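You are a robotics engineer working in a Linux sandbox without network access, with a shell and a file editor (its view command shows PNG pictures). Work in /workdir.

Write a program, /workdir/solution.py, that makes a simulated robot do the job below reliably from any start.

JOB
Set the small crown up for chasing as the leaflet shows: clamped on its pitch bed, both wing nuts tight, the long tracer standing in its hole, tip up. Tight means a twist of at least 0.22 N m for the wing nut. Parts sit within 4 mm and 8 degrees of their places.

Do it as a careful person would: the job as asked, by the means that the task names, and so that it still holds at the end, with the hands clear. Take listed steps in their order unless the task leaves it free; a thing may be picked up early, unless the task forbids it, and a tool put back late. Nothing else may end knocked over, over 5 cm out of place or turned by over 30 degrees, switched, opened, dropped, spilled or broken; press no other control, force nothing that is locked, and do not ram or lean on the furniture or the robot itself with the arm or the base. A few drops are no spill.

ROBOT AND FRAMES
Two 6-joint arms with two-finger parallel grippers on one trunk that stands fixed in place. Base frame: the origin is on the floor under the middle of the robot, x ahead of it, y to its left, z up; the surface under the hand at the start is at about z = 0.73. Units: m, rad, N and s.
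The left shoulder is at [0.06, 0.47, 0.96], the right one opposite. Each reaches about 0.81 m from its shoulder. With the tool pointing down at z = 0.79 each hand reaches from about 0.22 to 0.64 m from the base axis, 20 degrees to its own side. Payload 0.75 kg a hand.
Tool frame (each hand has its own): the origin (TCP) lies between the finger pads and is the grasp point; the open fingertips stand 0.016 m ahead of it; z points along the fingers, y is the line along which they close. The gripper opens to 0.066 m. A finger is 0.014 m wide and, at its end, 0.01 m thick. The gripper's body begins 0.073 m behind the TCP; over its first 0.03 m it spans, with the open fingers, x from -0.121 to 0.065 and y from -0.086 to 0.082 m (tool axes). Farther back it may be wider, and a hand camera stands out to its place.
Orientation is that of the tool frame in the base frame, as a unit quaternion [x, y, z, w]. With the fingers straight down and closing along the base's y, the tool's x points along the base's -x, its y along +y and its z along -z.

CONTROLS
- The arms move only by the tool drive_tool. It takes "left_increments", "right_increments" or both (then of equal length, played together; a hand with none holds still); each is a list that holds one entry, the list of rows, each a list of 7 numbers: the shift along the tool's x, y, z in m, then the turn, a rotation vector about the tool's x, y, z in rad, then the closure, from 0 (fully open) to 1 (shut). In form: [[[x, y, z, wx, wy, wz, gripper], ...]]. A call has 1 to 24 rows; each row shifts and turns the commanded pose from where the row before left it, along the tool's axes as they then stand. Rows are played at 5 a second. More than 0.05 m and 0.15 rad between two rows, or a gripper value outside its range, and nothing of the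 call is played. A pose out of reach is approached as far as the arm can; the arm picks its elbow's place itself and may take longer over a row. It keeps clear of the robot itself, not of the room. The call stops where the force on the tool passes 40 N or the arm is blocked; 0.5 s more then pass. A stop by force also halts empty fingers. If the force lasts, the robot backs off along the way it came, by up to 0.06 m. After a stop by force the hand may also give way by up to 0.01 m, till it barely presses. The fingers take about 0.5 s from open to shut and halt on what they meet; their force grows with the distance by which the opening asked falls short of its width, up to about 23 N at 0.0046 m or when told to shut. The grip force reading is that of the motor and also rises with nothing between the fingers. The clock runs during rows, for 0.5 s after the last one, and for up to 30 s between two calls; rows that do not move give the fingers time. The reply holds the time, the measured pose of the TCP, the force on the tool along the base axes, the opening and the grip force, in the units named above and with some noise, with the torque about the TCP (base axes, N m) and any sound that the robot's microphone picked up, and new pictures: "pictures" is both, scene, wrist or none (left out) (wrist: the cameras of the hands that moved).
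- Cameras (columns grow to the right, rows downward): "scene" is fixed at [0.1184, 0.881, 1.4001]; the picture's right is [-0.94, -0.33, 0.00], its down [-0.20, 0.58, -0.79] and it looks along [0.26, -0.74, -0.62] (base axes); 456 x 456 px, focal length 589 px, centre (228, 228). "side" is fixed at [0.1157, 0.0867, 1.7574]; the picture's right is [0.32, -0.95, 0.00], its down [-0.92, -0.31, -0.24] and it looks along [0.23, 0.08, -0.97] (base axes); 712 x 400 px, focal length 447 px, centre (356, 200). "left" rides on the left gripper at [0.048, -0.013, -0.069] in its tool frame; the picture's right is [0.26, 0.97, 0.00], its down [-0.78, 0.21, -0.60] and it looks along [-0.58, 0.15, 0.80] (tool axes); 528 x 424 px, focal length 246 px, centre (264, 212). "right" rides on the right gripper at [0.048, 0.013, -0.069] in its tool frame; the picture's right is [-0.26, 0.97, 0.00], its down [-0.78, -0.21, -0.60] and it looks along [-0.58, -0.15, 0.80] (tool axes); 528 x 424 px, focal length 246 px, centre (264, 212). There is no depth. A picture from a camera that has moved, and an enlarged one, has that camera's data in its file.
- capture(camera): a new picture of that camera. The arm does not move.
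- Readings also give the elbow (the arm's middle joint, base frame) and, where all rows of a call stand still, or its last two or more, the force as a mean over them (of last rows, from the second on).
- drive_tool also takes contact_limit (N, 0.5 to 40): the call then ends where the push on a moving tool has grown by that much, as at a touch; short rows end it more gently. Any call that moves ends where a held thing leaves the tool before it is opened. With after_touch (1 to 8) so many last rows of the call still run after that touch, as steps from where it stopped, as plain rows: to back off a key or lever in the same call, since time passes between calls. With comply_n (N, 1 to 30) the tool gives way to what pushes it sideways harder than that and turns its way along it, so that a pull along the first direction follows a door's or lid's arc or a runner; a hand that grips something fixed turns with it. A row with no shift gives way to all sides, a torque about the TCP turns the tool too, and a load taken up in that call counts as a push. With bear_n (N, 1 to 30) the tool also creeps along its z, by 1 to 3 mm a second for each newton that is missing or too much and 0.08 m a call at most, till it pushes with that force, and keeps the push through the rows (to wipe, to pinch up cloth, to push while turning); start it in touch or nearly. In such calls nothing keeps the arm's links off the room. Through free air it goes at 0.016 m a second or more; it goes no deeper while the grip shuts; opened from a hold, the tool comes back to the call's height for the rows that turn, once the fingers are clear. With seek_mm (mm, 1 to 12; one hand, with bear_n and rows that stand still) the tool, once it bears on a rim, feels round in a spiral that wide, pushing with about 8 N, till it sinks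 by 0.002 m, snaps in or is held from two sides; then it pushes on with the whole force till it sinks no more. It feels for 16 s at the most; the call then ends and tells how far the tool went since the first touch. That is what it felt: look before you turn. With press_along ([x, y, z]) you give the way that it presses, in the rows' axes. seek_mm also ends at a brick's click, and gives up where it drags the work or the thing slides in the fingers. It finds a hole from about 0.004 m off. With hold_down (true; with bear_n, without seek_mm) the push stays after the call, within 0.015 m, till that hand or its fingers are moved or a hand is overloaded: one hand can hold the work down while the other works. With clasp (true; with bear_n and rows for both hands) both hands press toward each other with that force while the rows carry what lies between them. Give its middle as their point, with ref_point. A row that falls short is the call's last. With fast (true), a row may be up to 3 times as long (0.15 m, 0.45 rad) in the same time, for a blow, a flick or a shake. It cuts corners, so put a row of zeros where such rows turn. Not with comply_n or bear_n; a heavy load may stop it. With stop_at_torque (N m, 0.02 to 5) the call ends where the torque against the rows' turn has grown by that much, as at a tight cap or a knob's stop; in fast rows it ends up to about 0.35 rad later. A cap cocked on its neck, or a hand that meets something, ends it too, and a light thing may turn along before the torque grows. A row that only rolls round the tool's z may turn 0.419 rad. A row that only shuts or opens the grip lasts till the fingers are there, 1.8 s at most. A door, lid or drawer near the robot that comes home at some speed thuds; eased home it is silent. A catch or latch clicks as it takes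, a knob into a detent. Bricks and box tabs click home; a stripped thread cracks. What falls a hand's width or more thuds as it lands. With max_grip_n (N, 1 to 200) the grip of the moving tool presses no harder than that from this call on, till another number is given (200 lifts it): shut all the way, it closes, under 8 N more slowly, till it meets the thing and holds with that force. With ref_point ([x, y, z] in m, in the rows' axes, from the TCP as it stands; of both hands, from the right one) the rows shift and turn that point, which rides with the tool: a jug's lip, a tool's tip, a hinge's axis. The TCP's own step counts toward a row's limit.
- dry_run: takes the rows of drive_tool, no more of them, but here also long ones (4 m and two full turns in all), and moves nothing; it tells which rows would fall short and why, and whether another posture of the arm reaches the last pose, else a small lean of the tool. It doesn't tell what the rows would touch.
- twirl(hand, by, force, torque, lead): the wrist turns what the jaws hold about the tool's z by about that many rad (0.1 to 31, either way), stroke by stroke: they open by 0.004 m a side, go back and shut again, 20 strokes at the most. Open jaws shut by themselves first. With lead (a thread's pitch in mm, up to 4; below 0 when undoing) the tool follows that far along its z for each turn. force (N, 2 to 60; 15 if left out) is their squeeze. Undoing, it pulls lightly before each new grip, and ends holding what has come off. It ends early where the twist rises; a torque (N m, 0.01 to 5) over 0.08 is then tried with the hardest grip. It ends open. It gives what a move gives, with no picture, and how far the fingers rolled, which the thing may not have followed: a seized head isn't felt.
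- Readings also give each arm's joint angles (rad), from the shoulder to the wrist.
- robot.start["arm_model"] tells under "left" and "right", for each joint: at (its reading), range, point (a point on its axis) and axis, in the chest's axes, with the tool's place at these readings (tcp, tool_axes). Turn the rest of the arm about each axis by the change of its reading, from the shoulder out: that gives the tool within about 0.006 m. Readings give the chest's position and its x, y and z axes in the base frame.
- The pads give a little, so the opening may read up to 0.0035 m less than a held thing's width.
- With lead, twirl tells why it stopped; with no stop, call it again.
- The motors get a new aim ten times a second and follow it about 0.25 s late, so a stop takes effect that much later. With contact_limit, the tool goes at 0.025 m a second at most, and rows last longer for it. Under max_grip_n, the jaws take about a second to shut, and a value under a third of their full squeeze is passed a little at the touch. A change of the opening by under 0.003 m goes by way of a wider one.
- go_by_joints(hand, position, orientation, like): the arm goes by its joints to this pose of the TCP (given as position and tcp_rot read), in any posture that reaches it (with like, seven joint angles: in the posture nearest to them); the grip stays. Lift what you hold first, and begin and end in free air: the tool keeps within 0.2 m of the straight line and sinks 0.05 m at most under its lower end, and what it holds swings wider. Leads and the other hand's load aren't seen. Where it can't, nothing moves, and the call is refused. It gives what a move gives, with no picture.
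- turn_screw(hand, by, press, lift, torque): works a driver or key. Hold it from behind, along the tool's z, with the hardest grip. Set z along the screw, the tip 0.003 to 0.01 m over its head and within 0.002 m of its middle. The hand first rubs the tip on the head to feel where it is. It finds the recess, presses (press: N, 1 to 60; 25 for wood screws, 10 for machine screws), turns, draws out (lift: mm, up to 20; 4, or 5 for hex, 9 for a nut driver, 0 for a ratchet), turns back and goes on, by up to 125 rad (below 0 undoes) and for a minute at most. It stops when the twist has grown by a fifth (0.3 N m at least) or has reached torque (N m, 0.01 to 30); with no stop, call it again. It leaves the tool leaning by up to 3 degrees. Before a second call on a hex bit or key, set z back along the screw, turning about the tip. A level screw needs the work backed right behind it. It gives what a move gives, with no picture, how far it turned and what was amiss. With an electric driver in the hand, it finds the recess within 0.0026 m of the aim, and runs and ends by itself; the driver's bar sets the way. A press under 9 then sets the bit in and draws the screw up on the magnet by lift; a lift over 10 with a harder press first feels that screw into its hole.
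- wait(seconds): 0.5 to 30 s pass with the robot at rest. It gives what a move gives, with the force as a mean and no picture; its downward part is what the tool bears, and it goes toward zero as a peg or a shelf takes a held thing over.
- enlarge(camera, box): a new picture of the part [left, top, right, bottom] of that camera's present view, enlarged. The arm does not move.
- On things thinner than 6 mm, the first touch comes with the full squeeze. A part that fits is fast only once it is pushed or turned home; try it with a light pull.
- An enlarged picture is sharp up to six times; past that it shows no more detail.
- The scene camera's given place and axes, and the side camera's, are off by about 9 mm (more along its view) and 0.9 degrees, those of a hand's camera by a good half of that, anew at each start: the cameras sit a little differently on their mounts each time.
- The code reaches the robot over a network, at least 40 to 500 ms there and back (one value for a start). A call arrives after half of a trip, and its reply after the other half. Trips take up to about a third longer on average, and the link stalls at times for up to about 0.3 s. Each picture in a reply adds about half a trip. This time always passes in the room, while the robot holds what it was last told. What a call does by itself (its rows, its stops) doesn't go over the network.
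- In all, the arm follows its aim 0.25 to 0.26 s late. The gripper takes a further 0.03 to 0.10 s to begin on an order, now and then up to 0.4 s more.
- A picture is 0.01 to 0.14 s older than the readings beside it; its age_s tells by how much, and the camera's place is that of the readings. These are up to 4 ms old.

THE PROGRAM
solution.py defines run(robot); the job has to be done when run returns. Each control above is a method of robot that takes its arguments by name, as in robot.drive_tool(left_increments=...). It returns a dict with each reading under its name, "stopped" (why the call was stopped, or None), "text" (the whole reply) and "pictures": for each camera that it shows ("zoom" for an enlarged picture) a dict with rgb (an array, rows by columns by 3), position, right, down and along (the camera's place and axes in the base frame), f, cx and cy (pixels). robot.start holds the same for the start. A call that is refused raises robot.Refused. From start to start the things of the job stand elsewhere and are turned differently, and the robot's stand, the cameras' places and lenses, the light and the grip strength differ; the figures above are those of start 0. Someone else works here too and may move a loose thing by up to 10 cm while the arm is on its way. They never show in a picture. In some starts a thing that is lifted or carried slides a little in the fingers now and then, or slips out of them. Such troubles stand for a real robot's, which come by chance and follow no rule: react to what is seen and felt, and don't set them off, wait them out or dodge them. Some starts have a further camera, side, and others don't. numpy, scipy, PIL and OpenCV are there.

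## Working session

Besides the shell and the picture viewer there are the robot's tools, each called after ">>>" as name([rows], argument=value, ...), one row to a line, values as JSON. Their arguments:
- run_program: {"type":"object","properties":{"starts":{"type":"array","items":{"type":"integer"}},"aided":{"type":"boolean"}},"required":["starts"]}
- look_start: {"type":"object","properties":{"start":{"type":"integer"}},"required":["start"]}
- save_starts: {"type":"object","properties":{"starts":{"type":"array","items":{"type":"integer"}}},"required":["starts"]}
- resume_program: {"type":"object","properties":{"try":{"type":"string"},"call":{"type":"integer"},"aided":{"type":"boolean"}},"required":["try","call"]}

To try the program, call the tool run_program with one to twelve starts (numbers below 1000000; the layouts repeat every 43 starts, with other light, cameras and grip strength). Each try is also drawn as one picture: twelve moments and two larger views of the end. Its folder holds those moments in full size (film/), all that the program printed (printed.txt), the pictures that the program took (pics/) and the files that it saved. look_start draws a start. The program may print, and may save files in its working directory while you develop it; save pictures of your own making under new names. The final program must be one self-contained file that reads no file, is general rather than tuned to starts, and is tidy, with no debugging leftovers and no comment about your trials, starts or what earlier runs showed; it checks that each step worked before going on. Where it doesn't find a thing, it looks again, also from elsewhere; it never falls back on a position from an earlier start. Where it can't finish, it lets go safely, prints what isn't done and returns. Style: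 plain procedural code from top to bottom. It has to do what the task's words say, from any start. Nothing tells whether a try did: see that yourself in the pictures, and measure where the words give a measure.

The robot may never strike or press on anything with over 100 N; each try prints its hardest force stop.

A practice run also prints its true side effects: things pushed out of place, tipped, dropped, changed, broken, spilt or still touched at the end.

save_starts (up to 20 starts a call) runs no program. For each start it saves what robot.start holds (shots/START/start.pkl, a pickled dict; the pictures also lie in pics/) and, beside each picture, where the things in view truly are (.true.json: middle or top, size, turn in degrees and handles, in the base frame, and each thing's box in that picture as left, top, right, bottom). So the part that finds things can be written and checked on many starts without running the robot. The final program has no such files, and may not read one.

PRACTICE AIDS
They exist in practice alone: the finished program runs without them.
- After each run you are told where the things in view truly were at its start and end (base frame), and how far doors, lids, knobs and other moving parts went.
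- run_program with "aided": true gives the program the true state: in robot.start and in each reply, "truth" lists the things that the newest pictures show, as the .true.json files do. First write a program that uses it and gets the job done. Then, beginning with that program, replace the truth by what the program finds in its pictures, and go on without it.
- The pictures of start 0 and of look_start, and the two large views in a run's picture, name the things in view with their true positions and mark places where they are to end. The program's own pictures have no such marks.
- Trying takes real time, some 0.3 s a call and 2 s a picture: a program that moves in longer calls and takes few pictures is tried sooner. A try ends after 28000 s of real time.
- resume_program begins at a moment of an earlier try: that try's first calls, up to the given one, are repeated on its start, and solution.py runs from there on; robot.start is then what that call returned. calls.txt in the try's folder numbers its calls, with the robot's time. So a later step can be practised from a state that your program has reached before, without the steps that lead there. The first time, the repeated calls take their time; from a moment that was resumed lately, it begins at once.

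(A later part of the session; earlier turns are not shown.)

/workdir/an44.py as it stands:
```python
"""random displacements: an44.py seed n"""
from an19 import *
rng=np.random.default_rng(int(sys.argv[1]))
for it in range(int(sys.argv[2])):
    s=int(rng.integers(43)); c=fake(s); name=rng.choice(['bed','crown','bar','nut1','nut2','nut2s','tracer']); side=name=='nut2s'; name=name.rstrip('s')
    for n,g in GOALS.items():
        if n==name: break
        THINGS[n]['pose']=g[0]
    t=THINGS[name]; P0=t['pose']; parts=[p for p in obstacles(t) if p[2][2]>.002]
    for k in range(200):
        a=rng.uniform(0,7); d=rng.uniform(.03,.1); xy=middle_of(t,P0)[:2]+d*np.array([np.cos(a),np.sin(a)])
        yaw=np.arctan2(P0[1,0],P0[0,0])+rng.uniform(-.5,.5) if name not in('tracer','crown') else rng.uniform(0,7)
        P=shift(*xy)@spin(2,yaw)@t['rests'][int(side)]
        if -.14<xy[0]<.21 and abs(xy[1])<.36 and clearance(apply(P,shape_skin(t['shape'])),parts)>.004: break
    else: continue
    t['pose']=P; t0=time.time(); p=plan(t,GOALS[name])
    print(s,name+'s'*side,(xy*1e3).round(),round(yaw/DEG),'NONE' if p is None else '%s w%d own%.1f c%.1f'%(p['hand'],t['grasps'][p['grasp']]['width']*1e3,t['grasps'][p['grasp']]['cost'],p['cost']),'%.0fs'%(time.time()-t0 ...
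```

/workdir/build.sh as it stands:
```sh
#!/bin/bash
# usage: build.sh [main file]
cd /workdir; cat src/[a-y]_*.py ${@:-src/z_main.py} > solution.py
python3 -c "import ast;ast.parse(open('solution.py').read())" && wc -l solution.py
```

```bash
cd /workdir; cat src/k_*.py src/l_*.py src/y_*.py src/z_*.py
```

```text
# ---------------------------------------------------------------- picking up and putting down

def rise(hand, by=HOVER):
    slide(hand, shift(z=by) @ tool(hand), 0.008, rest=1)


def held_pose(hand):
    return tool(hand) @ ARMS[hand]['held']['in_hand']


def still_held(hand):
    """Tells whether the fingers still hold their part; if not, notes that it has to be looked for."""
    thing = ARMS[hand]['held']
    if thing is not None and NOW[hand + '_finger_gap'] < 0.3 * thing['grasp']['width']:
        thing['last'] = middle_of(thing, held_pose(hand)) * (1, 1, 0) + (0, 0, 0.015)
        ARMS[hand]['held'] = None
    return ARMS[hand]['held'] is not None


def check_held(hand, view=None):
    """Finds anew how the held part sits in the fingers; tells whether that could be seen."""
    view = view or snap(hand)
    if not still_held(hand):
        return False
    thing, pinch = ARMS[hand]['held'], view['tool'] @ shift(*PINCH)
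    spread = spread_of(view['tool'], (3, 1, 3), (5, 6, 6) if thing['kind'] == 'nut' else (2, 6, 2))
    near = close_up(hand, view, corners_of(thing, view['tool'] @ thing['in_hand']), min(thing['zoom'], 2))
    for shifts, swings in (((0,), (0,)), ((-0.005, 0, 0.005), (-36, -24, -12, 0, 12, 24, 36))):
        starts = [pinch @ shift(x, 0, z) @ spin(1, swing * DEG) @ shift(*-PINCH) @ thing['in_hand']
                  for x in shifts for z in shifts for swing in swings]
        fits = match(view, thing, starts, spread, (16, 8, 4, 3))
        score, pose = match(near, thing, [pose for _, pose in fits[:3]], spread, (12, 6, 4, 3))[0]
        if score > thing['sure']:
            break
    if score > 0.7 * thing['sure']:
        thing['in_hand'] = inv(view['tool']) @ pose
    return score > 0.7 * thing['sure']


def take(hand, thing, grasp):
    """Picks the part up; tells whether it is in the hand."""
    arm = ARMS[hand]
    park(OTHER[hand])
    arm['grip'] = grip_for(grasp['gap'])
    if not travel(hand, shift(z=HOVER) @ thing['pose'] @ grasp['approach']) or not confirm(hand, thing):
        return False
    goal = thing['pose'] @ grasp['approach']
    if not has_room(hand, goal, grasp['gap'], thing):
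        return False
    slide(hand, shift(z=0.021) @ goal, 0.008, rest=1)
    if lower(hand, goal, PINCH) > 0.0035:
        rise(hand)
        look_round(goal[:3, 3])
        return False
    set_grip(hand, 1.0)
    if not max(grasp['width'] - 0.005, 0.001) < NOW[hand + '_finger_gap'] < grasp['width'] + 0.004:
        set_grip(hand, grip_for(grasp['gap']))
        rise(hand)
        forget(thing)
        return False
    off = to_pose(to_six(inv(tool(hand)) @ goal) * (1, 0, 1, 0, 1, 0))
    thing.update(in_hand=off @ inv(grasp['tool']), grasp=grasp, taken=thing['pose'], pose=None, seated=False)
    arm['held'] = thing
    rise(hand)
    return still_held(hand)


def has_room(hand, pose, gap, but=None):
    """Whether the arm reaches this pose of the tool, and the hover over it, without pressing on anything."""
    return (in_range(angles_for(hand, np.array([pose, shift(z=HOVER) @ pose]))).all()
            and clearance(apply(pose, hand_skin(gap)), obstacles(but)) > -0.002)


def let_go(hand):
    """Opens the fingers as far as there is room, and lifts the hand off."""
    thing, gap = ARMS[hand]['held'], ARMS[hand]['held']['grasp']['gap']
    if clearance(apply(tool(hand), hand_skin(gap)), obstacles()) < 0:
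        gap = open_gap(thing['grasp'], True)
    thing['pose'], ARMS[hand]['held'] = held_pose(hand), None
    set_grip(hand, grip_for(gap))
    rise(hand)


def carry_over(hand, poses):
    """Carries the held part over the first of the poses that suits the way it sits in the fingers; returns that."""
    thing, gap = ARMS[hand]['held'], NOW[hand + '_finger_gap']
    for _ in range(3):
        pose = next((pose for pose in poses if has_room(hand, pose @ inv(thing['in_hand']), gap)), None)
        if pose is None or not still_held(hand):
            return None
        if travel(hand, shift(z=HOVER) @ pose @ inv(thing['in_hand'])):
            before, view = thing['in_hand'], snap(hand)
            sight_base(hand, view)
            if not check_held(hand, view):
                return None
            change = between(before, thing['in_hand'])
            if norm(change[:3]) < 0.004 and norm(change[3:]) < 5 * DEG:
                return pose
    return None


def sink(hand, pose, mouth=0.0):
    """Lowers the held part from over a pose, letting it be guided below the mouth; returns how far above it stays."""
    thing = ARMS[hand]['held']
    goal = pose @ inv(thing['in_hand'])
    slide(hand, shift(z=max(mouth + 0.016, 0.021)) @ goal, 0.008, rest=1)
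    return lower(hand, shift(z=-0.001) @ goal, apply(thing['in_hand'], thing['foot']), mouth - 0.004,
                 thing['play'] + 0.0015 if mouth else np.inf) - 0.001


def put_down(hand, pose=None):
    """Lays the held part down: in this pose if it can, else where it came from or in the nearest free place."""
    thing = ARMS[hand]['held']
    places = sorted(resting_places(thing, thing['taken']), key=lambda place: norm(between(thing['taken'], place)))
    places = [thing['taken'], *places] if pose is None else [pose, thing['taken'], *places]
    for _ in range(4):
        pose = next((pose for pose in places if has_room(hand, pose @ inv(thing['in_hand']), 0.01)), thing['taken'])
        arrived = travel(hand, shift(z=HOVER) @ pose @ inv(thing['in_hand']))
        check_held(hand)
        if arrived and still_held(hand) and sink(hand, pose) < 0.005 or not still_held(hand):
            break
        rise(hand, 0.02)
        places = [place for place in places if norm(place[:3, 3] - pose[:3, 3]) > 0.05]
    else:
        sink(hand, shift(z=-0.1) @ held_pose(hand))
    if still_held(hand):
        let_go(hand)
        thing['pose'] = pose


def is_at(thing, pose, goal, play=0.003):
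    """Whether the part in this pose sits in the goal, or no more than `play` straight over it."""
    off = apply(pose, thing['marks']) - apply(goal, thing['marks'])
    return norm(off[:, :2]).max() < thing['leeway'] and -0.004 < off[:, 2].min() and off[:, 2].max() < play


def is_seated(hand, thing, goals):
    """Looks from where the hand is whether the part sits in the first of the goals, or in another one."""
    thing.update(pose=goals[0], seated=True)
    thing['seated'] = confirm(hand, thing, goals[1:]) and any(is_at(thing, thing['pose'], goal) for goal in goals)
    return thing['seated']


def insert(hand, goals):
    """Sets the held part into the first goal that suits, and lets go; tells whether it is seen to sit there."""
    thing = ARMS[hand]['held']
    for x, y in ((0, 0), (0, 0), (1, 0), (-1, 0), (0, 1), (0, -1)):
        pose = carry_over(hand, goals)
        if pose is None:
            break
        left = sink(hand, shift(x * 0.0012, y * 0.0012) @ pose, thing['mouth'])
        check_held(hand)
        if still_held(hand) and is_at(thing, held_pose(hand), pose, thing['play']):
            let_go(hand)
            return is_seated(hand, thing, [pose, *goals])
        rise(hand, HOVER - left)
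    if still_held(hand) or norm(thing['last'] - middle_of(thing, goals[0]) * (1, 1, 0)) > 0.035:
        return False
    set_grip(hand, 0.0)
    return is_seated(hand, thing, goals)


def seat(thing, goals, hands=HANDS):
    """Brings the part into one of its goals by as many moves as it takes; returns the hand that did it, or None."""
    shunned = []
    for _ in range(14):
        if not find([thing]):
            return None
        move = plan(thing, goals, hands, shunned)
        if move is None:
            look_round(middle_of(thing, thing['pose']))
            move = thing['pose'] is not None and plan(thing, goals, hands, shunned)
            if not move:
                return None
        hand, lay = move['hand'], thing['pose']
        if not take(hand, thing, thing['grasps'][move['grasp']]):
            if thing['pose'] is not None and norm(between(lay, thing['pose'])[:3]) < 0.005:
                shunned.append((hand, move['grasp']))
        elif not (check_held(hand) and move['last']):
            if still_held(hand):
                put_down(hand, None if move['last'] else move['pose'])
        elif insert(hand, sorted(goals, key=lambda goal: norm(between(goal, move['pose'])))):
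            return hand
        elif still_held(hand):
            shunned.append((hand, move['grasp']))
            put_down(hand)
    return None


# ---------------------------------------------------------------- turning the wing nuts

# The fingers stand as a loose cage on both sides of the wings, and the wrist sweeps these round half a turn a stroke.
CAGE, WIDE, STROKE_END, CAGE_POINT = 0.023, 0.054, 2.9, (0, 0, 0.011)
NUT_STARTED, NUT_HOME, TIGHT = 0.1225, 0.1146, 0.46


def twist(hand):
    """The torque against a clockwise turn of the wrist, its own friction included."""
    return -np.array(NOW[hand + '_torque']) @ read_tool(hand)[:3, 2]


def wrist_angle(hand):
    return SIDE[hand] * read_angles(hand)[5]


def turning_pose(hand, nut_pose):
    """The pose, as upright as the arm allows and square to the wings, from which a stroke begins; None if too far."""
    place = nut_pose[:3, 3]
    for lean in np.arange(0, 23, 2) * DEG:
        tips = max(place[2] + 0.007, 0.118 + 0.027 * np.sin(lean))
        pose = shift(*place[:2], tips + 0.005) @ spin(2, heading(hand, place)) @ spin(1, -lean) @ DOWN
        pose = pose @ shift(z=-CAGE_POINT[2])
        angles = angles_for(hand, pose)
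        if in_range(angles) and angles[2] > 0.62:
            wings, angle = nut_pose[:3, 0] @ pose[:3, :2], SIDE[hand] * angles[5]
            return pose @ spin(2, (angle + np.arctan2(wings[1], wings[0]) + 2.6) % np.pi - 2.6 - angle)
    return None


def see_nut(hand, nut, stud):
    """Finds the nut's height and the way of its wings; tells whether it is still upright on its stud."""
    view = snap(hand)
    starts = [shift(*stud, nut['pose'][2, 3]) @ spin(2, angle * DEG) for angle in range(0, 180, 15)]
    fits = match(view, nut, starts, spread_of(np.eye(4), (1, 1, 1.5), (1.5, 1.5, 10)), (16, 8, 4, 3))
    score, pose = fits[0]
    if score > 0.8 * nut['sure'] and norm(pose[:2, 3] - stud) < 0.003:
        nut['pose'] = shift(*stud, pose[2, 3]) @ spin(2, np.arctan2(pose[1, 0], pose[0, 0]))
    return score > 0.8 * nut['sure'] and norm(pose[:2, 3] - stud) < 0.003


def stroke(hand):
    """Sweeps the wings round, in small steps once they resist; returns the twist that they resisted with."""
    set_grip(hand, grip_for(CAGE))
    roll(hand, wrist_angle(hand) + 0.35)
    free = twist(hand)
    roll(hand, STROKE_END, 0.17, stop_at_torque=0.18)
    while twist(hand) - free < TIGHT and wrist_angle(hand) < STROKE_END - 0.1:
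        if not play(hand, [ARMS[hand]['aim'] @ spin(2, 0.08)], rest=1):
            break
    resisted = twist(hand) - free
    if resisted > 0.15:
        roll(hand, wrist_angle(hand) - 0.15)
    set_grip(hand, grip_for(WIDE))
    return resisted


def tighten(hand, nut, stud):
    """Turns the nut down its stud till it is tight; tells whether it is."""
    park(OTHER[hand])
    ARMS[hand]['grip'] = grip_for(WIDE)
    if not travel(hand, shift(z=HOVER) @ turning_pose(hand, nut['pose'])) or not see_nut(hand, nut, stud):
        return False
    slide(hand, shift(z=0.021) @ turning_pose(hand, nut['pose']), 0.008, rest=1)
    lower(hand, turning_pose(hand, nut['pose']), CAGE_POINT)
    tight = False
    for _ in range(24):
        resisted = stroke(hand)
        roll(hand, wrist_angle(hand) - 3.9 if wrist_angle(hand) > 1.3 else -2.6)
        if not see_nut(hand, nut, stud):
            break
        if resisted >= TIGHT:
            tight = abs(nut['pose'][2, 3] - NUT_HOME) < 0.0015
            break
        pose = turning_pose(hand, nut['pose'])
        angle = SIDE[hand] * angles_for(hand, pose)[5]
        if abs(angle - wrist_angle(hand)) > 0.1:
            roll(hand, angle)
        settle(hand, pose @ spin(2, wrist_angle(hand) - angle), 0.002, 2, CAGE_POINT)
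    rise(hand)
    return tight


def fasten(stud):
    """Puts a loose nut on this stud and tightens it; returns the hand and the nut, or None."""
    goals = turns(shift(*stud, NUT_STARTED), 24)
    hands = [hand for hand in HANDS if turning_pose(hand, shift(*stud, NUT_HOME)) is not None]
    loose = [thing for thing in THINGS.values() if thing['kind'] == 'nut' and not thing['seated']]
    if not hands:
        return None
    find(loose)
    nut = min(loose, key=lambda nut: np.inf if nut['pose'] is None else norm(nut['pose'][:2, 3] - stud))
    for _ in range(4):
        hand = seat(nut, goals, hands)
        if hand is None:
            return None
        for _ in range(2):
            if tighten(hand, nut, stud):
                return hand, nut
            if not confirm(hand, nut) or nut['pose'][2, 3] > NUT_STARTED - 0.001:
                break
        else:
            return None
        nut['seated'] = False
    return None


# ---------------------------------------------------------------- the job

GOALS = {'bed': [shift(0, 0.0245, 0.0237)], 'crown': [shift(0, 0.0198, 0.0702) @ spin(2, 90 * DEG) @ LYING],
         'bar': turns(shift(0, 0.046, 0.103), 2), 'tracer': turns(shift(0, -0.085, 0.0583), 2)}


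def get_ready(start):
    """Finds the base, learns the arms' errors and finds the loose parts; returns what went wrong, or None."""
    set_up_arms(start)
    THINGS.clear()
    for name in ('bed', 'crown', 'bar', 'nut', 'other nut', 'tracer'):
        new_thing(name, name.split()[-1])
    if not find_base(start):
        return 'the clamp was not found'
    if not all(calibrate(hand) for hand in HANDS):
        return 'the clamp was not seen well enough'
    find(list(THINGS.values()))
    return None


def clamp_crown():
    """Steps 2 to 4 of the leaflet; returns what went wrong, or None."""
    for name in ('bed', 'crown', 'bar'):
        if seat(THINGS[name], GOALS[name]) is None:
            return f'the {name} is not in its place'
    return None


def fasten_nuts():
    """Step 5 of the leaflet; returns what went wrong, or None."""
    studs = np.array(STUDS) * MM
    first = fasten(studs[1])
    if first is None or fasten(studs[0]) is None:
        return 'a wing nut is not on its stud and tight'
    return None if tighten(*first, studs[1]) else 'the first wing nut has come loose'


def stand_tracer():
    """Step 6 of the leaflet; returns what went wrong, or None."""
    return None if seat(THINGS['tracer'], GOALS['tracer']) else 'the tracer does not stand in its hole'


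def run(robot):
    ROBOT['robot'] = robot
    try:
        fault = get_ready(robot.start) or clamp_crown() or fasten_nuts() or stand_tracer()
    except robot.Refused as refusal:
        fault = f'a call was refused ({refusal})'
    for hand in HANDS:
        if still_held(hand):
            put_down(hand)
        park(hand)
    print(f'Not finished: {fault}.' if fault else 'The crown is set up for chasing.')
```

```bash
cd /workdir; cat exp/harness.py exp/aid.py exp/full.py; cat vw.py; cat plan_a.txt | head -60
```

```text
# ================= dev harness
import pickle, time, os, traceback, warnings
warnings.simplefilter('ignore')
np.set_printoptions(precision=2, suppress=True, linewidth=200)
LOG = []; COUNT = {'n': 0}; VIEWS = []; TRUTH = {}
_call = call
def call(control, **a):
    r = _call(control, **a); COUNT['n'] += 1
    LOG.append((control, a, {k: v for k, v in r.items() if k != 'pictures'}))
    if r.get('stopped'): print('  [%d %s] STOP' % (COUNT['n'], control), r['stopped'])
    if r.get('truth'): TRUTH['last'] = r['truth']
    return r
_read_view = read_view
def read_view(hand, picture):
    v = _read_view(hand, picture)
    VIEWS.append(dict(new=1, hand=hand, n=COUNT['n'], rgb=picture['rgb'], f=picture['f'], cx=picture['cx'], cy=picture['cy'], shot=v['shot'], gap=NOW[hand + '_finger_gap'], errors=ARMS[hand]['errors'].copy(), foot=ARMS[hand]['foot'].copy(), board=v['board'], mount=ARMS[hand]['mount'],
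        things={k: (None if t['pose'] is None else t['pose'].copy()) for k, t in THINGS.items()}, truth=TRUTH.get('last'),
        held=None if ARMS[hand]['held'] is None else (ARMS[hand]['held']['name'], ARMS[hand]['held']['in_hand'].copy())))
    return v
def checkpoint(name):
    pickle.dump((ARMS, THINGS, {k: v for k, v in NOW.items() if k != 'pictures'}, COUNT['n'], TRUTH), open(f'ck_{name}.pkl', 'wb'))
    print('CK', name, 'call', COUNT['n'])
def restore(path):
    a, t, n, COUNT['n'], tr = pickle.load(open('/workdir/runs/' + path, 'rb'))
    ARMS.update(a); THINGS.update(t); NOW.update(n); TRUTH.update(tr)
def fmt(pose):
    return '%s %s' % ((pose[:3, 3] * 1e3).round(1), Rotation.from_matrix(pose[:3, :3]).as_euler('xyz', degrees=True).round(1))
def show(hand, tag=''):
    print(tag, '#%d t%.0f' % (COUNT['n'], NOW['clock']), fmt(tool(hand) @ inv(DOWN)), 'F', NOW[hand + '_force'], 'T', NOW[hand + '_torque'], 'gap', NOW[hand + '_finger_gap'], NOW[hand + '_gripper_force'])
_print = print; OUT = []
def print(*a):
    if not OUT: OUT.append(open('dev.txt', 'w', buffering=1))
    _print(*a, file=OUT[0])
    if str(a[0]).startswith(('RESULT', 'Traceback')): _print(*a)
def run(robot):
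    ROBOT['robot'] = robot
    if robot.start.get('truth'): TRUTH['start'] = TRUTH['last'] = robot.start['truth']
    try:
        main(robot)
    except Exception:
        print(traceback.format_exc())
    for v in VIEWS: v['rgb'] = cv2.imencode('.png', v['rgb'])[1]
    pickle.dump((LOG, VIEWS), open('log.pkl', 'wb'))
def tpose(t):
    c=[u for u in TRUTH['start'] if u['name']=='chasing clamp'][0]['centre']
    A=shift(*(np.array(t['centre'])-[c[0],c[1],.745])); y=t.get('yaw',0)*DEG
    k={'pitch bed':'bed','clamp bar':'bar','wing nut':'nut','long tracer':'tracer','small pitch-filled crown':'crown'}.get(t['name'])
    return k,A
def tr(thing,pose=None):
    if 'start' not in TRUTH or not any(u['name']=='chasing clamp' for u in TRUTH['start']): return ''
    c=[(tpose(t)[1][:3,3],t) for t in TRUTH['last'] if tpose(t)[0]==thing['kind']]
    if not c: return 'T none'
    m=middle_of(thing,pose) if pose is not None else thing['last'] if thing['last'] is not None else np.zeros(3)
    p,t=min(c,key=lambda a:norm(a[0]-m))
    return 'T%s y%s t%s'%((p*1e3).round().astype(int) if pose is None else ((m-p)*1e3).round(1),t.get('yaw'),t.get('tilt'))
def P(*a): print('#%d'%COUNT['n'],*a)
def tag(name):
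    if VIEWS: VIEWS[-1].setdefault('tags',[]).append(name)
LAST={}
_match=match
def match(view,thing,*a):
    r=_match(view,thing,*a); LAST['score']=r[0][0] if r else 0; LAST['pose']=r[0][1] if r else None; return r
_refit=refit
def refit(hand,view,thing,fits):
    r=_refit(hand,view,thing,fits); LAST['score'],LAST['pose']=r[1:]; return r
_study=study
def study(hand,view,thing,place):
    r=_study(hand,view,thing,place); tag('study '+thing['name']); VIEWS[-1]['fit']=(thing['kind'],LAST['pose'])
    P(' study',thing['name'],'s%.2f'%LAST['score'],'NONE %s'%(place*1e3).round() if r is None else fmt(r),tr(thing,r)); return r
_confirm=confirm
def confirm(hand,thing,*o):
    a=thing['pose']; r=_confirm(hand,thing,*o); tag('confirm '+thing['name']); VIEWS[-1]['fit']=(thing['kind'],LAST['pose']); d=between(a,LAST['pose'])
    P(' confirm',thing['name'],r or 'FAIL','s%.2f'%LAST['score'],'moved',(d[:3]*1e3).round(1),(d[3:]/DEG).round(1),tr(thing,thing['pose'])); return r
_ch=check_held
def check_held(hand,view=None):
    t=ARMS[hand]['held']; a=t['in_hand'].copy(); ok=_ch(hand,view); tag('held '+t['name']); VIEWS[-1]['fit']=(t['kind'],LAST['pose'])
    d=between(a,t['in_hand']); P('  held',ok or 'FAIL','s%.2f'%LAST['score'],'moved',(d[:3]*1e3).round(1),(d[3:]/DEG).round(1),'gap',NOW[hand+'_finger_gap'],'at',fmt(tool(hand)@t['in_hand']),tr(t,tool(hand)@t['in_hand'])); return ok
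_sh=still_held
def still_held(hand):
    t=ARMS[hand]['held']; r=_sh(hand)
    if t is not None and not r: P('  LOST',t['name'],(t['last']*1e3).round())
    return r
_sb=sight_base
def sight_base(hand,view):
    c=view['camera'].copy(); ok=_sb(hand,view)
    if ARMS[hand]['held'] is not None: P('  sight',hand,ok,(between(c,view['camera'])*1e3).round(1))
    return ok
_lo=lower
def lower(hand,goal,point,*a,**k):
    n=COUNT['n']; m=_lo(hand,goal,point,*a,**k)
    P('  lower',COUNT['n']-n,((apply(tool(hand),point)-apply(goal,point))*1e3).round(1),(between(goal,tool(hand))[3:]/DEG).round(1),'F',NOW[hand+'_force']); return m
_plan=plan
def plan(thing,*a):
    t0=time.time(); p=_plan(thing,*a); P('plan',thing['name'],p and (p['hand'],'g%d w%d'%(p['grasp'],thing['grasps'][p['grasp']]['width']*1e3),fmt(p['pose']),bool(p['last']),round(float(p['cost']),1)),'%.1fs'%(time.time()-t0)); return p
_take=take
def take(hand,thing,grasp):
    r=_take(hand,thing,grasp)
    if not r: P(' TAKE FAILED',thing['name'],NOW[hand+'_finger_gap'])
    return r
_travel=travel
def travel(hand,goal,**k):
    n=COUNT['n']; r=_travel(hand,goal,**k)
    if not r: P(' TRAVEL FAILED',hand,fmt(goal@inv(DOWN)),angles_for(hand,goal),'no route' if n==COUNT['n'] else NOW['text'][-200:] if not NOW['stopped'] else '')
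    return r
_put_down=put_down
def put_down(hand,pose=None):
    P(' put_down','BACK' if pose is None else ''); return _put_down(hand,pose)
_seat=seat
def seat(thing,*a):
    r=_seat(thing,*a); P('SEAT',thing['name'],r or 'FAILED','t',NOW['clock']); checkpoint(thing['name'].replace(' ','_')); return r
_stroke=stroke
def stroke(hand):
    a=wrist_angle(hand); p=(apply(tool(hand),CAGE_POINT)*1e3).round(1); r=_stroke(hand); LAST['stroke']='stroke %s %.2f>%.2f tw %.2f'%(p,a,wrist_angle(hand),r); return r
_see_nut=see_nut
def see_nut(hand,nut,stud):
    r=_see_nut(hand,nut,stud); tag('see '+nut['name']); VIEWS[-1]['fit']=('nut',LAST['pose'])
    P('  ',LAST.pop('stroke',''),'see',r or 'FAIL','s%.2f'%LAST['score'],fmt(LAST['pose']),tr(nut,nut['pose'])); return r
_tighten=tighten
def tighten(hand,nut,stud):
    r=_tighten(hand,nut,stud); P('TIGHTEN',nut['name'],r or 'FAILED','t',NOW['clock']); checkpoint('tight_'+nut['name'].replace(' ','_')); return r
_wiggle=wiggle
def wiggle(hand):
    z=tool(hand)[2,3]; _wiggle(hand); P('   wiggle sank %.1f'%((z-tool(hand)[2,3])*1e3),NOW[hand+'_force'])
def main(robot):
    fault = get_ready(robot.start); checkpoint('ready')
    fault = fault or clamp_crown() or fasten_nuts() or stand_tracer()
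    for hand in HANDS: park(hand)
    print('RESULT', fault, 'calls', COUNT['n'], 't', NOW['clock'])
"""vw.py run n [n ...]: the views taken at these calls, with the fit drawn (plain view before a zoom too)"""
from dev import *
L,V=load(sys.argv[1]); ims=[];lab=[]
for n in map(int,sys.argv[2:]):
    k=max(i for i,v in enumerate(V) if v['n']<=n); v=V[k]
    for u in ([V[k-1]] if v['f']>300 else [])+[v]:
        w=revive(u); f=v.get('fit')
        w['rgb']=255*(np.clip(w['rgb'],0,255)/255)**.7
        ims.append(cv2.resize(overlay(w,[(KINDS[f[0]]['shape'],f[1])] if f and f[1] is not None else []),(528,424))); lab.append('%d %s'%(u['n'],v.get('tags','')))
mont(ims,4 if len(ims)>6 else 3 if len(ims)!=4 else 2,'pics/m.png',.75 if len(ims)>6 else 1,labels=lab)
0 [0.367, 0.202]
   bed  | l w55 l10>10 c3.4 0.2s
   crown  | l w57 l20>20 c3.7 0.3s
   bar  | l w24 l10>10 c3.3 0.0s
   nut1  | l w40 l0>0 c3.0 0.1s
   nut2  | r w17 l20>20 c7.8 @[-60, -100, 32] | l w40 l0>0 c3.0 7.9s
   tracer  | r w9 l5>5 c9.3 @[-90, -300, 5] | r w9 l40>50 c5.9 2.4s
1 [0.367, 0.102]
   bed  | l w55 l10>10 c3.4 0.1s
   crown  | l w57 l20>20 c3.7 0.1s
   bar  | l w24 l30>30 c6.3 0.1s
   nut1  | l w40 l0>0 c3.0 0.1s
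   nut2  | r w40 l30>30 c4.1 0.1s
   tracer  | r w9 l0>0 c9.2 @[-90, -300, 5] | r w9 l40>50 c5.9 2.4s
2 [0.367, 0.002]
   bed  | l w55 l10>10 c3.4 0.2s
   crown  | l w57 l10>10 c3.8 0.1s
   bar  | r w24 l10>10 c3.3 0.0s
   nut1  | r w40 l30>30 c4.1 0.1s
   nut2  | r w40 l10>10 c3.2 0.1s
   tracer  | r w9 l35>55 c7.3 2.4s
3 [0.417, 0.052]
   bed  | l w55 l10>10 c3.4 0.1s
   crown  | l w57 l10>10 c3.8 0.1s
   bar  | r w24 l0>0 c6.1 @[-30, -70, 35] | l w24 l0>0 c3.0 2.4s
   nut1  | r w40 l40>40 c5.2 0.1s
   nut2  | r w17 l30>30 c5.0 0.1s
   tracer  | r w9 l0>0 c9.2 @[-90, -300, 5] | r w9 l40>50 c5.9 2.4s
4 [0.367, 0.002]
   bed  | l w55 l10>10 c3.7 0.2s
   crown  | l w57 l10>10 c3.8 0.1s
   bar  | r w24 l10>10 c3.3 0.0s
   nut1  | r w40 l20>20 c4.0 0.1s
   nut2  | r w40 l10>10 c3.1 0.1s
   tracer  | r w9 l35>55 c7.3 2.4s
5 [0.417, 0.002]
   bed  | l w55 l0>0 c4.4 0.2s
   crown  | l w57 l0>0 c3.9 0.1s
   bar  | r w24 l20>20 c3.9 0.0s
   nut1  | r w17 l30>30 c4.9 0.2s
   nut2  | r w40 l20>20 c3.5 0.1s
   tracer  | r w9 l0>0 c9.2 @[-30, -85, 37] | r w9 l40>50 c5.9 2.6s
6 [0.417, 0.052]
   bed  | l w55 l10>10 c3.4 0.2s
   crown  | l w57 l10>10 c3.8 0.1s
   bar  | r w24 l0>0 c6.0 @[-30, -70, 35] | l w24 l0>0 c3.0 2.8s
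   nut1  | r w17 l0>0 c6.7 @[-60, -70, 32] | l w40 l10>10 c3.1 9.1s
   nut2  | r w3 l15>15 c7.6 7.1s
   tracer  | r w9 l0>0 c9.2 @[-90, -300, 5] | r w9 l40>50 c5.9 2.3s
7 [0.367, 0.002]
   bed  | l w55 l10>10 c6.6 @[60, 210, 0] | l w55 l10>10 c3.4 2.1s
   crown  | l w57 l10>10 c3.8 0.1s
   bar  | r w24 l10>10 c3.6 0.0s
   nut1  | r w40 l20>20 c4.1 0.1s
   nut2  | r w3 l0>0 c5.7 0.7s
   tracer  | r w9 l35>55 c7.3 2.7s
8 [0.417, 0.002]
   bed  | l w55 l0>0 c4.7 0.2s
   crown  | l w57 l0>0 c3.9 0.1s
   bar  | r w24 l20>20 c3.9 0.1s
```

```bash
cd /workdir; grep -B5 -A3 NONE plan_a.txt; pkill -f an44.py; tail -3 plan_a.txt; ./build.sh exp/harness.py exp/aid.py exp/full.py
```

```text
   tracer  | r w9 l0>0 c9.2 @[-30, -85, 37] | r w9 l40>50 c5.9 2.5s
19 [0.367, 0.002]
   bed  | l w55 l10>10 c3.6 0.1s
   crown  | l w57 l10>10 c3.8 0.1s
   bar  | r w24 l10>10 c3.6 0.0s
   nut1  NONE 15.7s
   nut2  | r w40 l10>10 c3.1 0.1s
   tracer  | r w9 l35>55 c7.3 2.3s
20 [0.467, 0.102]
   nut1  | r w40 l20>20 c3.8 0.1s
   nut2  | r w40 l0>0 c3.0 0.1s
   tracer  | r w9 l0>0 c9.2 @[-30, -85, 37] | r w9 l40>50 c5.9 2.5s
1872 solution.py
```

>>> run_program(starts=[0,3,6,18,26,36], aided=true)

```text
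start 0: the program ran to its end; ended at 824 s after 588 calls; force stops 0; side effects: none; picture: runs/036_start0/film.png
truly, at the start (base frame, m): pitch bed middle [0.523, 0.241, 0.76], turned -58.0 degrees; small pitch-filled crown middle [0.327, 0.447, 0.78], turned 0.0 degrees; clamp bar middle [0.496, 0.005, 0.756], turned -126.0 degrees; long tracer middle [0.5, -0.083, 0.764], turned -90.0 degrees; wing nut middle [0.328, -0.031, 0.756], turned -20.0 degrees; wing nut middle [0.585, -0.097, 0.756], turned 4.0 degrees; chasing clamp middle [0.367, 0.202, 0.807], turned -90.0 degrees; grey work board middle [0.402, 0.202, 0.747], turned -90.0 degrees
truly, at the end (base frame, m): pitch bed middle [0.366, 0.228, 0.784], turned -90.0 degrees; small pitch-filled crown middle [0.366, 0.222, 0.815], turned -1.0 degrees; clamp bar middle [0.366, 0.248, 0.852], turned -90.0 degrees; long tracer middle [0.367, 0.117, 0.803], turned 89.0 degrees; wing nut middle [0.435, 0.248, 0.871], turned 141.0 degrees; wing nut middle [0.299, 0.248, 0.871], turned 155.0 degrees; chasing clamp middle [0.367, 0.202, 0.807], turned -90.0 degrees; grey work board middle [0.402, 0.202, 0.747], turned -90.0 degrees; blue name plate middle [0.367, 0.705, 0.766], turned -90.0 degrees; red name plate middle [0.415, 0.705, 0.766], turned -90.0 degrees; yellow name plate middle [0.463, 0.705, 0.766], turned -90.0 degrees; plate block middle [0.415, 0.705, 0.74], turned -90.0 degrees
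RESULT None calls 588 t 824.4

start 3: the program ran to its end; ended at 1189 s after 647 calls; force stops 0; side effects: none; picture: runs/036_start3/film.png
truly, at the start (base frame, m): pitch bed middle [0.498, 0.236, 0.76], turned 175.0 degrees; small pitch-filled crown middle [0.377, 0.297, 0.78], turned 0.0 degrees; clamp bar middle [0.437, -0.138, 0.761], turned -90.0 degrees; long tracer middle [0.55, -0.233, 0.764], turned -90.0 degrees; wing nut middle [0.356, -0.27, 0.756], turned 34.0 degrees; wing nut middle [0.621, -0.103, 0.756], turned -128.0 degrees; chasing clamp middle [0.417, 0.052, 0.807], turned -90.0 degrees; grey work board middle [0.452, 0.052, 0.747], turned -90.0 degrees
truly, at the end (base frame, m): pitch bed middle [0.418, 0.076, 0.784], turned -90.0 degrees; small pitch-filled crown middle [0.417, 0.07, 0.815], turned 0.0 degrees; clamp bar middle [0.417, 0.098, 0.852], turned -90.0 degrees; long tracer middle [0.416, -0.034, 0.803], turned -90.0 degrees; wing nut middle [0.349, 0.098, 0.871], turned 120.0 degrees; wing nut middle [0.485, 0.098, 0.871], turned 150.0 degrees; blue name plate middle [0.417, 0.555, 0.766], turned -90.0 degrees; red name plate middle [0.465, 0.555, 0.766], turned -90.0 degrees; yellow name plate middle [0.513, 0.555, 0.766], turned -90.0 degrees; plate block middle [0.465, 0.555, 0.74], turned -90.0 degrees
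RESULT None calls 647 t 1188.3

start 6: the program ran to its end; ended at 801 s after 579 calls; force stops 0; side effects: none; picture: runs/036_start6/film.png
truly, at the start (base frame, m): pitch bed middle [0.5, 0.349, 0.76], turned -144.0 degrees; small pitch-filled crown middle [0.377, 0.297, 0.78], turned 0.0 degrees; clamp bar middle [0.474, -0.274, 0.752], turned -83.0 degrees; long tracer middle [0.55, -0.233, 0.764], turned -90.0 degrees; wing nut middle [0.472, -0.188, 0.756], turned -98.0 degrees; wing nut middle [0.598, 0.005, 0.756], turned -15.0 degrees; chasing clamp middle [0.417, 0.052, 0.807], turned -90.0 degrees; grey work board middle [0.452, 0.052, 0.747], turned -90.0 degrees
truly, at the end (base frame, m): pitch bed middle [0.416, 0.078, 0.784], turned -90.0 degrees; small pitch-filled crown middle [0.415, 0.072, 0.815], turned -1.0 degrees; clamp bar middle [0.415, 0.1, 0.852], turned -89.0 degrees; long tracer middle [0.549, -0.232, 0.764], turned -90.0 degrees; wing nut middle [0.472, -0.187, 0.756], turned -97.0 degrees; wing nut middle [0.621, 0.036, 0.756], turned -34.0 degrees; blue name plate middle [0.417, 0.555, 0.766], turned -90.0 degrees; red name plate middle [0.465, 0.555, 0.766], turned -90.0 degrees; yellow name plate middle [0.513, 0.555, 0.766], turned -90.0 degrees; plate block middle [0.465, 0.555, 0.74], turned -90.0 degrees
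RESULT a wing nut is not on its stud and tight calls 579 t 800.5

start 18: the program ran to its end; ended at 657 s after 433 calls; force stops 0; side effects: cc nut1 is still touched; picture: runs/036_start18/film.png
truly, at the start (base frame, m): pitch bed middle [0.513, 0.147, 0.76], turned 97.0 degrees; small pitch-filled crown middle [0.377, 0.197, 0.78], turned 0.0 degrees; clamp bar middle [0.521, -0.257, 0.752], turned 125.0 degrees; long tracer middle [0.55, -0.333, 0.764], turned -90.0 degrees; wing nut middle [0.364, -0.295, 0.756], turned 152.0 degrees; wing nut middle [0.386, -0.447, 0.738], turned -3.0 degrees; chasing clamp middle [0.417, -0.048, 0.807], turned -90.0 degrees; grey work board middle [0.452, -0.048, 0.747], turned -90.0 degrees; leaflet middle [0.767, -0.025, 0.863], turned -86.0 degrees
truly, at the end (base frame, m): pitch bed middle [0.418, -0.023, 0.784], turned -90.0 degrees; small pitch-filled crown middle [0.417, -0.027, 0.815], turned -1.0 degrees; clamp bar middle [0.418, -0.002, 0.852], turned -90.0 degrees; long tracer middle [0.55, -0.333, 0.764], turned -90.0 degrees; wing nut middle [0.485, -0.002, 0.871], turned -87.0 degrees; wing nut middle [0.346, 0.001, 0.915], turned 100.0 degrees; chasing clamp middle [0.417, -0.048, 0.807], turned -90.0 degrees; grey work board middle [0.452, -0.048, 0.747], turned -90.0 degrees; blue name plate middle [0.417, 0.455, 0.766], turned -90.0 degrees; red name plate middle [0.465, 0.455, 0.766], turned -90.0 degrees; yellow name plate middle [0.513, 0.455, 0.766], turned -90.0 degrees; plate block middle [0.465, 0.455, 0.74], turned -90.0 degrees; blue checked cloth middle [0.504, 0.631, 0.747]; leaflet middle [0.767, -0.025, 0.863], turned -86.0 degrees
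Traceback (most recent call last):
  File "solution.py", line 1783, in run
    main(robot)
    ~~~~^^^^^^^
  File "solution.py", line 1870, in main
    fault = fault or clamp_crown() or fasten_nuts() or stand_tracer()
                                      ~~~~~~~~~~~^^
  File "solution.py", line 1735, in fasten_nuts
    if first is None or fasten(studs[0]) is None:
                        ~~~~~~^^^^^^^^^^
  File "solution.py", line 1689, in fasten
    hand = seat(nut, goals, hands)
  File "solution.py", line 1854, in seat
    r=_seat(thing,*a); P('SEAT',thing['name'],r or 'FAILED','t',NOW['clock']); checkpoint(thing['name'].replace(' ','_')); return r
  File "solution.py", line 1588, in seat
    elif insert(hand, sorted(goals, key=lambda goal: norm(between(goal, move['pose'])))):
         ~~~~~~^^^^^^^^^^^^^^^^^^^^^^^^^^^^^^^^^^^^^^^^^^^^^^^^^^^^^^^^^^^^^^^^^^^^^^^^^
  File "solution.py", line 1554, in insert
    pose = carry_over(hand, goals)
  File "solution.py", line 1494, in carry_over
    pose = next((pose for pose in poses if has_room(hand, pose @ inv(thing['in_hand']), gap)), None)
  File "solution.py", line 1494, in <genexpr>
    pose = next((pose for pose in poses if has_room(hand, pose @ inv(thing['in_hand']), gap)), None)
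                                                                     ~~~~~^^^^^^^^^^^
TypeError: 'NoneType' object is not subscriptable

start 26: the program ran to its end; ended at 718 s after 474 calls; force stops 0; side effects: none; picture: runs/036_start26/film.png
truly, at the start (base frame, m): pitch bed middle [0.448, 0.238, 0.76], turned 21.0 degrees; small pitch-filled crown middle [0.327, 0.247, 0.78], turned 0.0 degrees; clamp bar middle [0.529, -0.093, 0.752], turned 30.0 degrees; long tracer middle [0.5, -0.283, 0.764], turned -90.0 degrees; wing nut middle [0.415, -0.242, 0.756], turned -62.0 degrees; wing nut middle [0.276, -0.296, 0.756], turned 175.0 degrees; chasing clamp middle [0.367, 0.002, 0.807], turned -90.0 degrees; grey work board middle [0.402, 0.002, 0.747], turned -90.0 degrees
truly, at the end (base frame, m): pitch bed middle [0.368, 0.026, 0.784], turned -90.0 degrees; small pitch-filled crown middle [0.369, 0.02, 0.815], turned -180.0 degrees; clamp bar middle [0.367, 0.047, 0.852], turned -90.0 degrees; long tracer middle [0.5, -0.283, 0.764], turned -90.0 degrees; wing nut middle [0.435, 0.048, 0.871], turned -149.0 degrees; wing nut middle [0.299, 0.048, 0.871], turned -97.0 degrees; blue name plate middle [0.367, 0.505, 0.766], turned -90.0 degrees; red name plate middle [0.415, 0.505, 0.766], turned -90.0 degrees; yellow name plate middle [0.463, 0.505, 0.766], turned -90.0 degrees; plate block middle [0.415, 0.505, 0.74], turned -90.0 degrees; divider middle [0.615, 0.478, 0.768], turned -90.0 degrees; blue checked cloth middle [0.454, 0.681, 0.747]; divider middle [0.615, 0.522, 0.768], turned -90.0 degrees; slotted block middle [0.615, 0.5, 0.74], turned -90.0 degrees
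RESULT the first wing nut has come loose calls 474 t 717.7

start 36: the program ran to its end; ended at 1032 s after 593 calls; force stops 0; side effects: none; picture: runs/036_start36/film.png
truly, at the start (base frame, m): pitch bed middle [0.453, 0.276, 0.76], turned 61.0 degrees; small pitch-filled crown middle [0.327, 0.247, 0.78], turned 0.0 degrees; clamp bar middle [0.469, -0.178, 0.758], turned 79.0 degrees; long tracer middle [0.5, -0.283, 0.764], turned -90.0 degrees; wing nut middle [0.493, -0.367, 0.756], turned -112.0 degrees; wing nut middle [0.502, 0.019, 0.756], turned 156.0 degrees; chasing clamp middle [0.367, 0.002, 0.807], turned -90.0 degrees; grey work board middle [0.402, 0.002, 0.747], turned -90.0 degrees; leaflet middle [0.724, 0.003, 0.863], turned -89.0 degrees; red name plate middle [0.415, 0.505, 0.766], turned -90.0 degrees; blue name plate middle [0.367, 0.505, 0.766], turned -90.0 degrees; yellow name plate middle [0.463, 0.505, 0.766], turned -90.0 degrees; plate block middle [0.415, 0.505, 0.74], turned -90.0 degrees
truly, at the end (base frame, m): pitch bed middle [0.367, 0.026, 0.784], turned -90.0 degrees; small pitch-filled crown middle [0.367, 0.02, 0.815], turned -1.0 degrees; clamp bar middle [0.367, 0.048, 0.852], turned -90.0 degrees; long tracer middle [0.368, -0.083, 0.803], turned -89.0 degrees; wing nut middle [0.299, 0.048, 0.871], turned 170.0 degrees; wing nut middle [0.435, 0.048, 0.871], turned 28.0 degrees; blue name plate middle [0.367, 0.505, 0.766], turned -90.0 degrees; red name plate middle [0.415, 0.505, 0.766], turned -90.0 degrees; yellow name plate middle [0.463, 0.505, 0.766], turned -90.0 degrees; plate block middle [0.415, 0.505, 0.74], turned -90.0 degrees; divider middle [0.615, 0.478, 0.768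], turned -90.0 degrees; blue checked cloth middle [0.454, 0.681, 0.747]; divider middle [0.615, 0.522, 0.768], turned -90.0 degrees; slotted block middle [0.615, 0.5, 0.74], turned -90.0 degrees
RESULT None calls 593 t 1032.0
```

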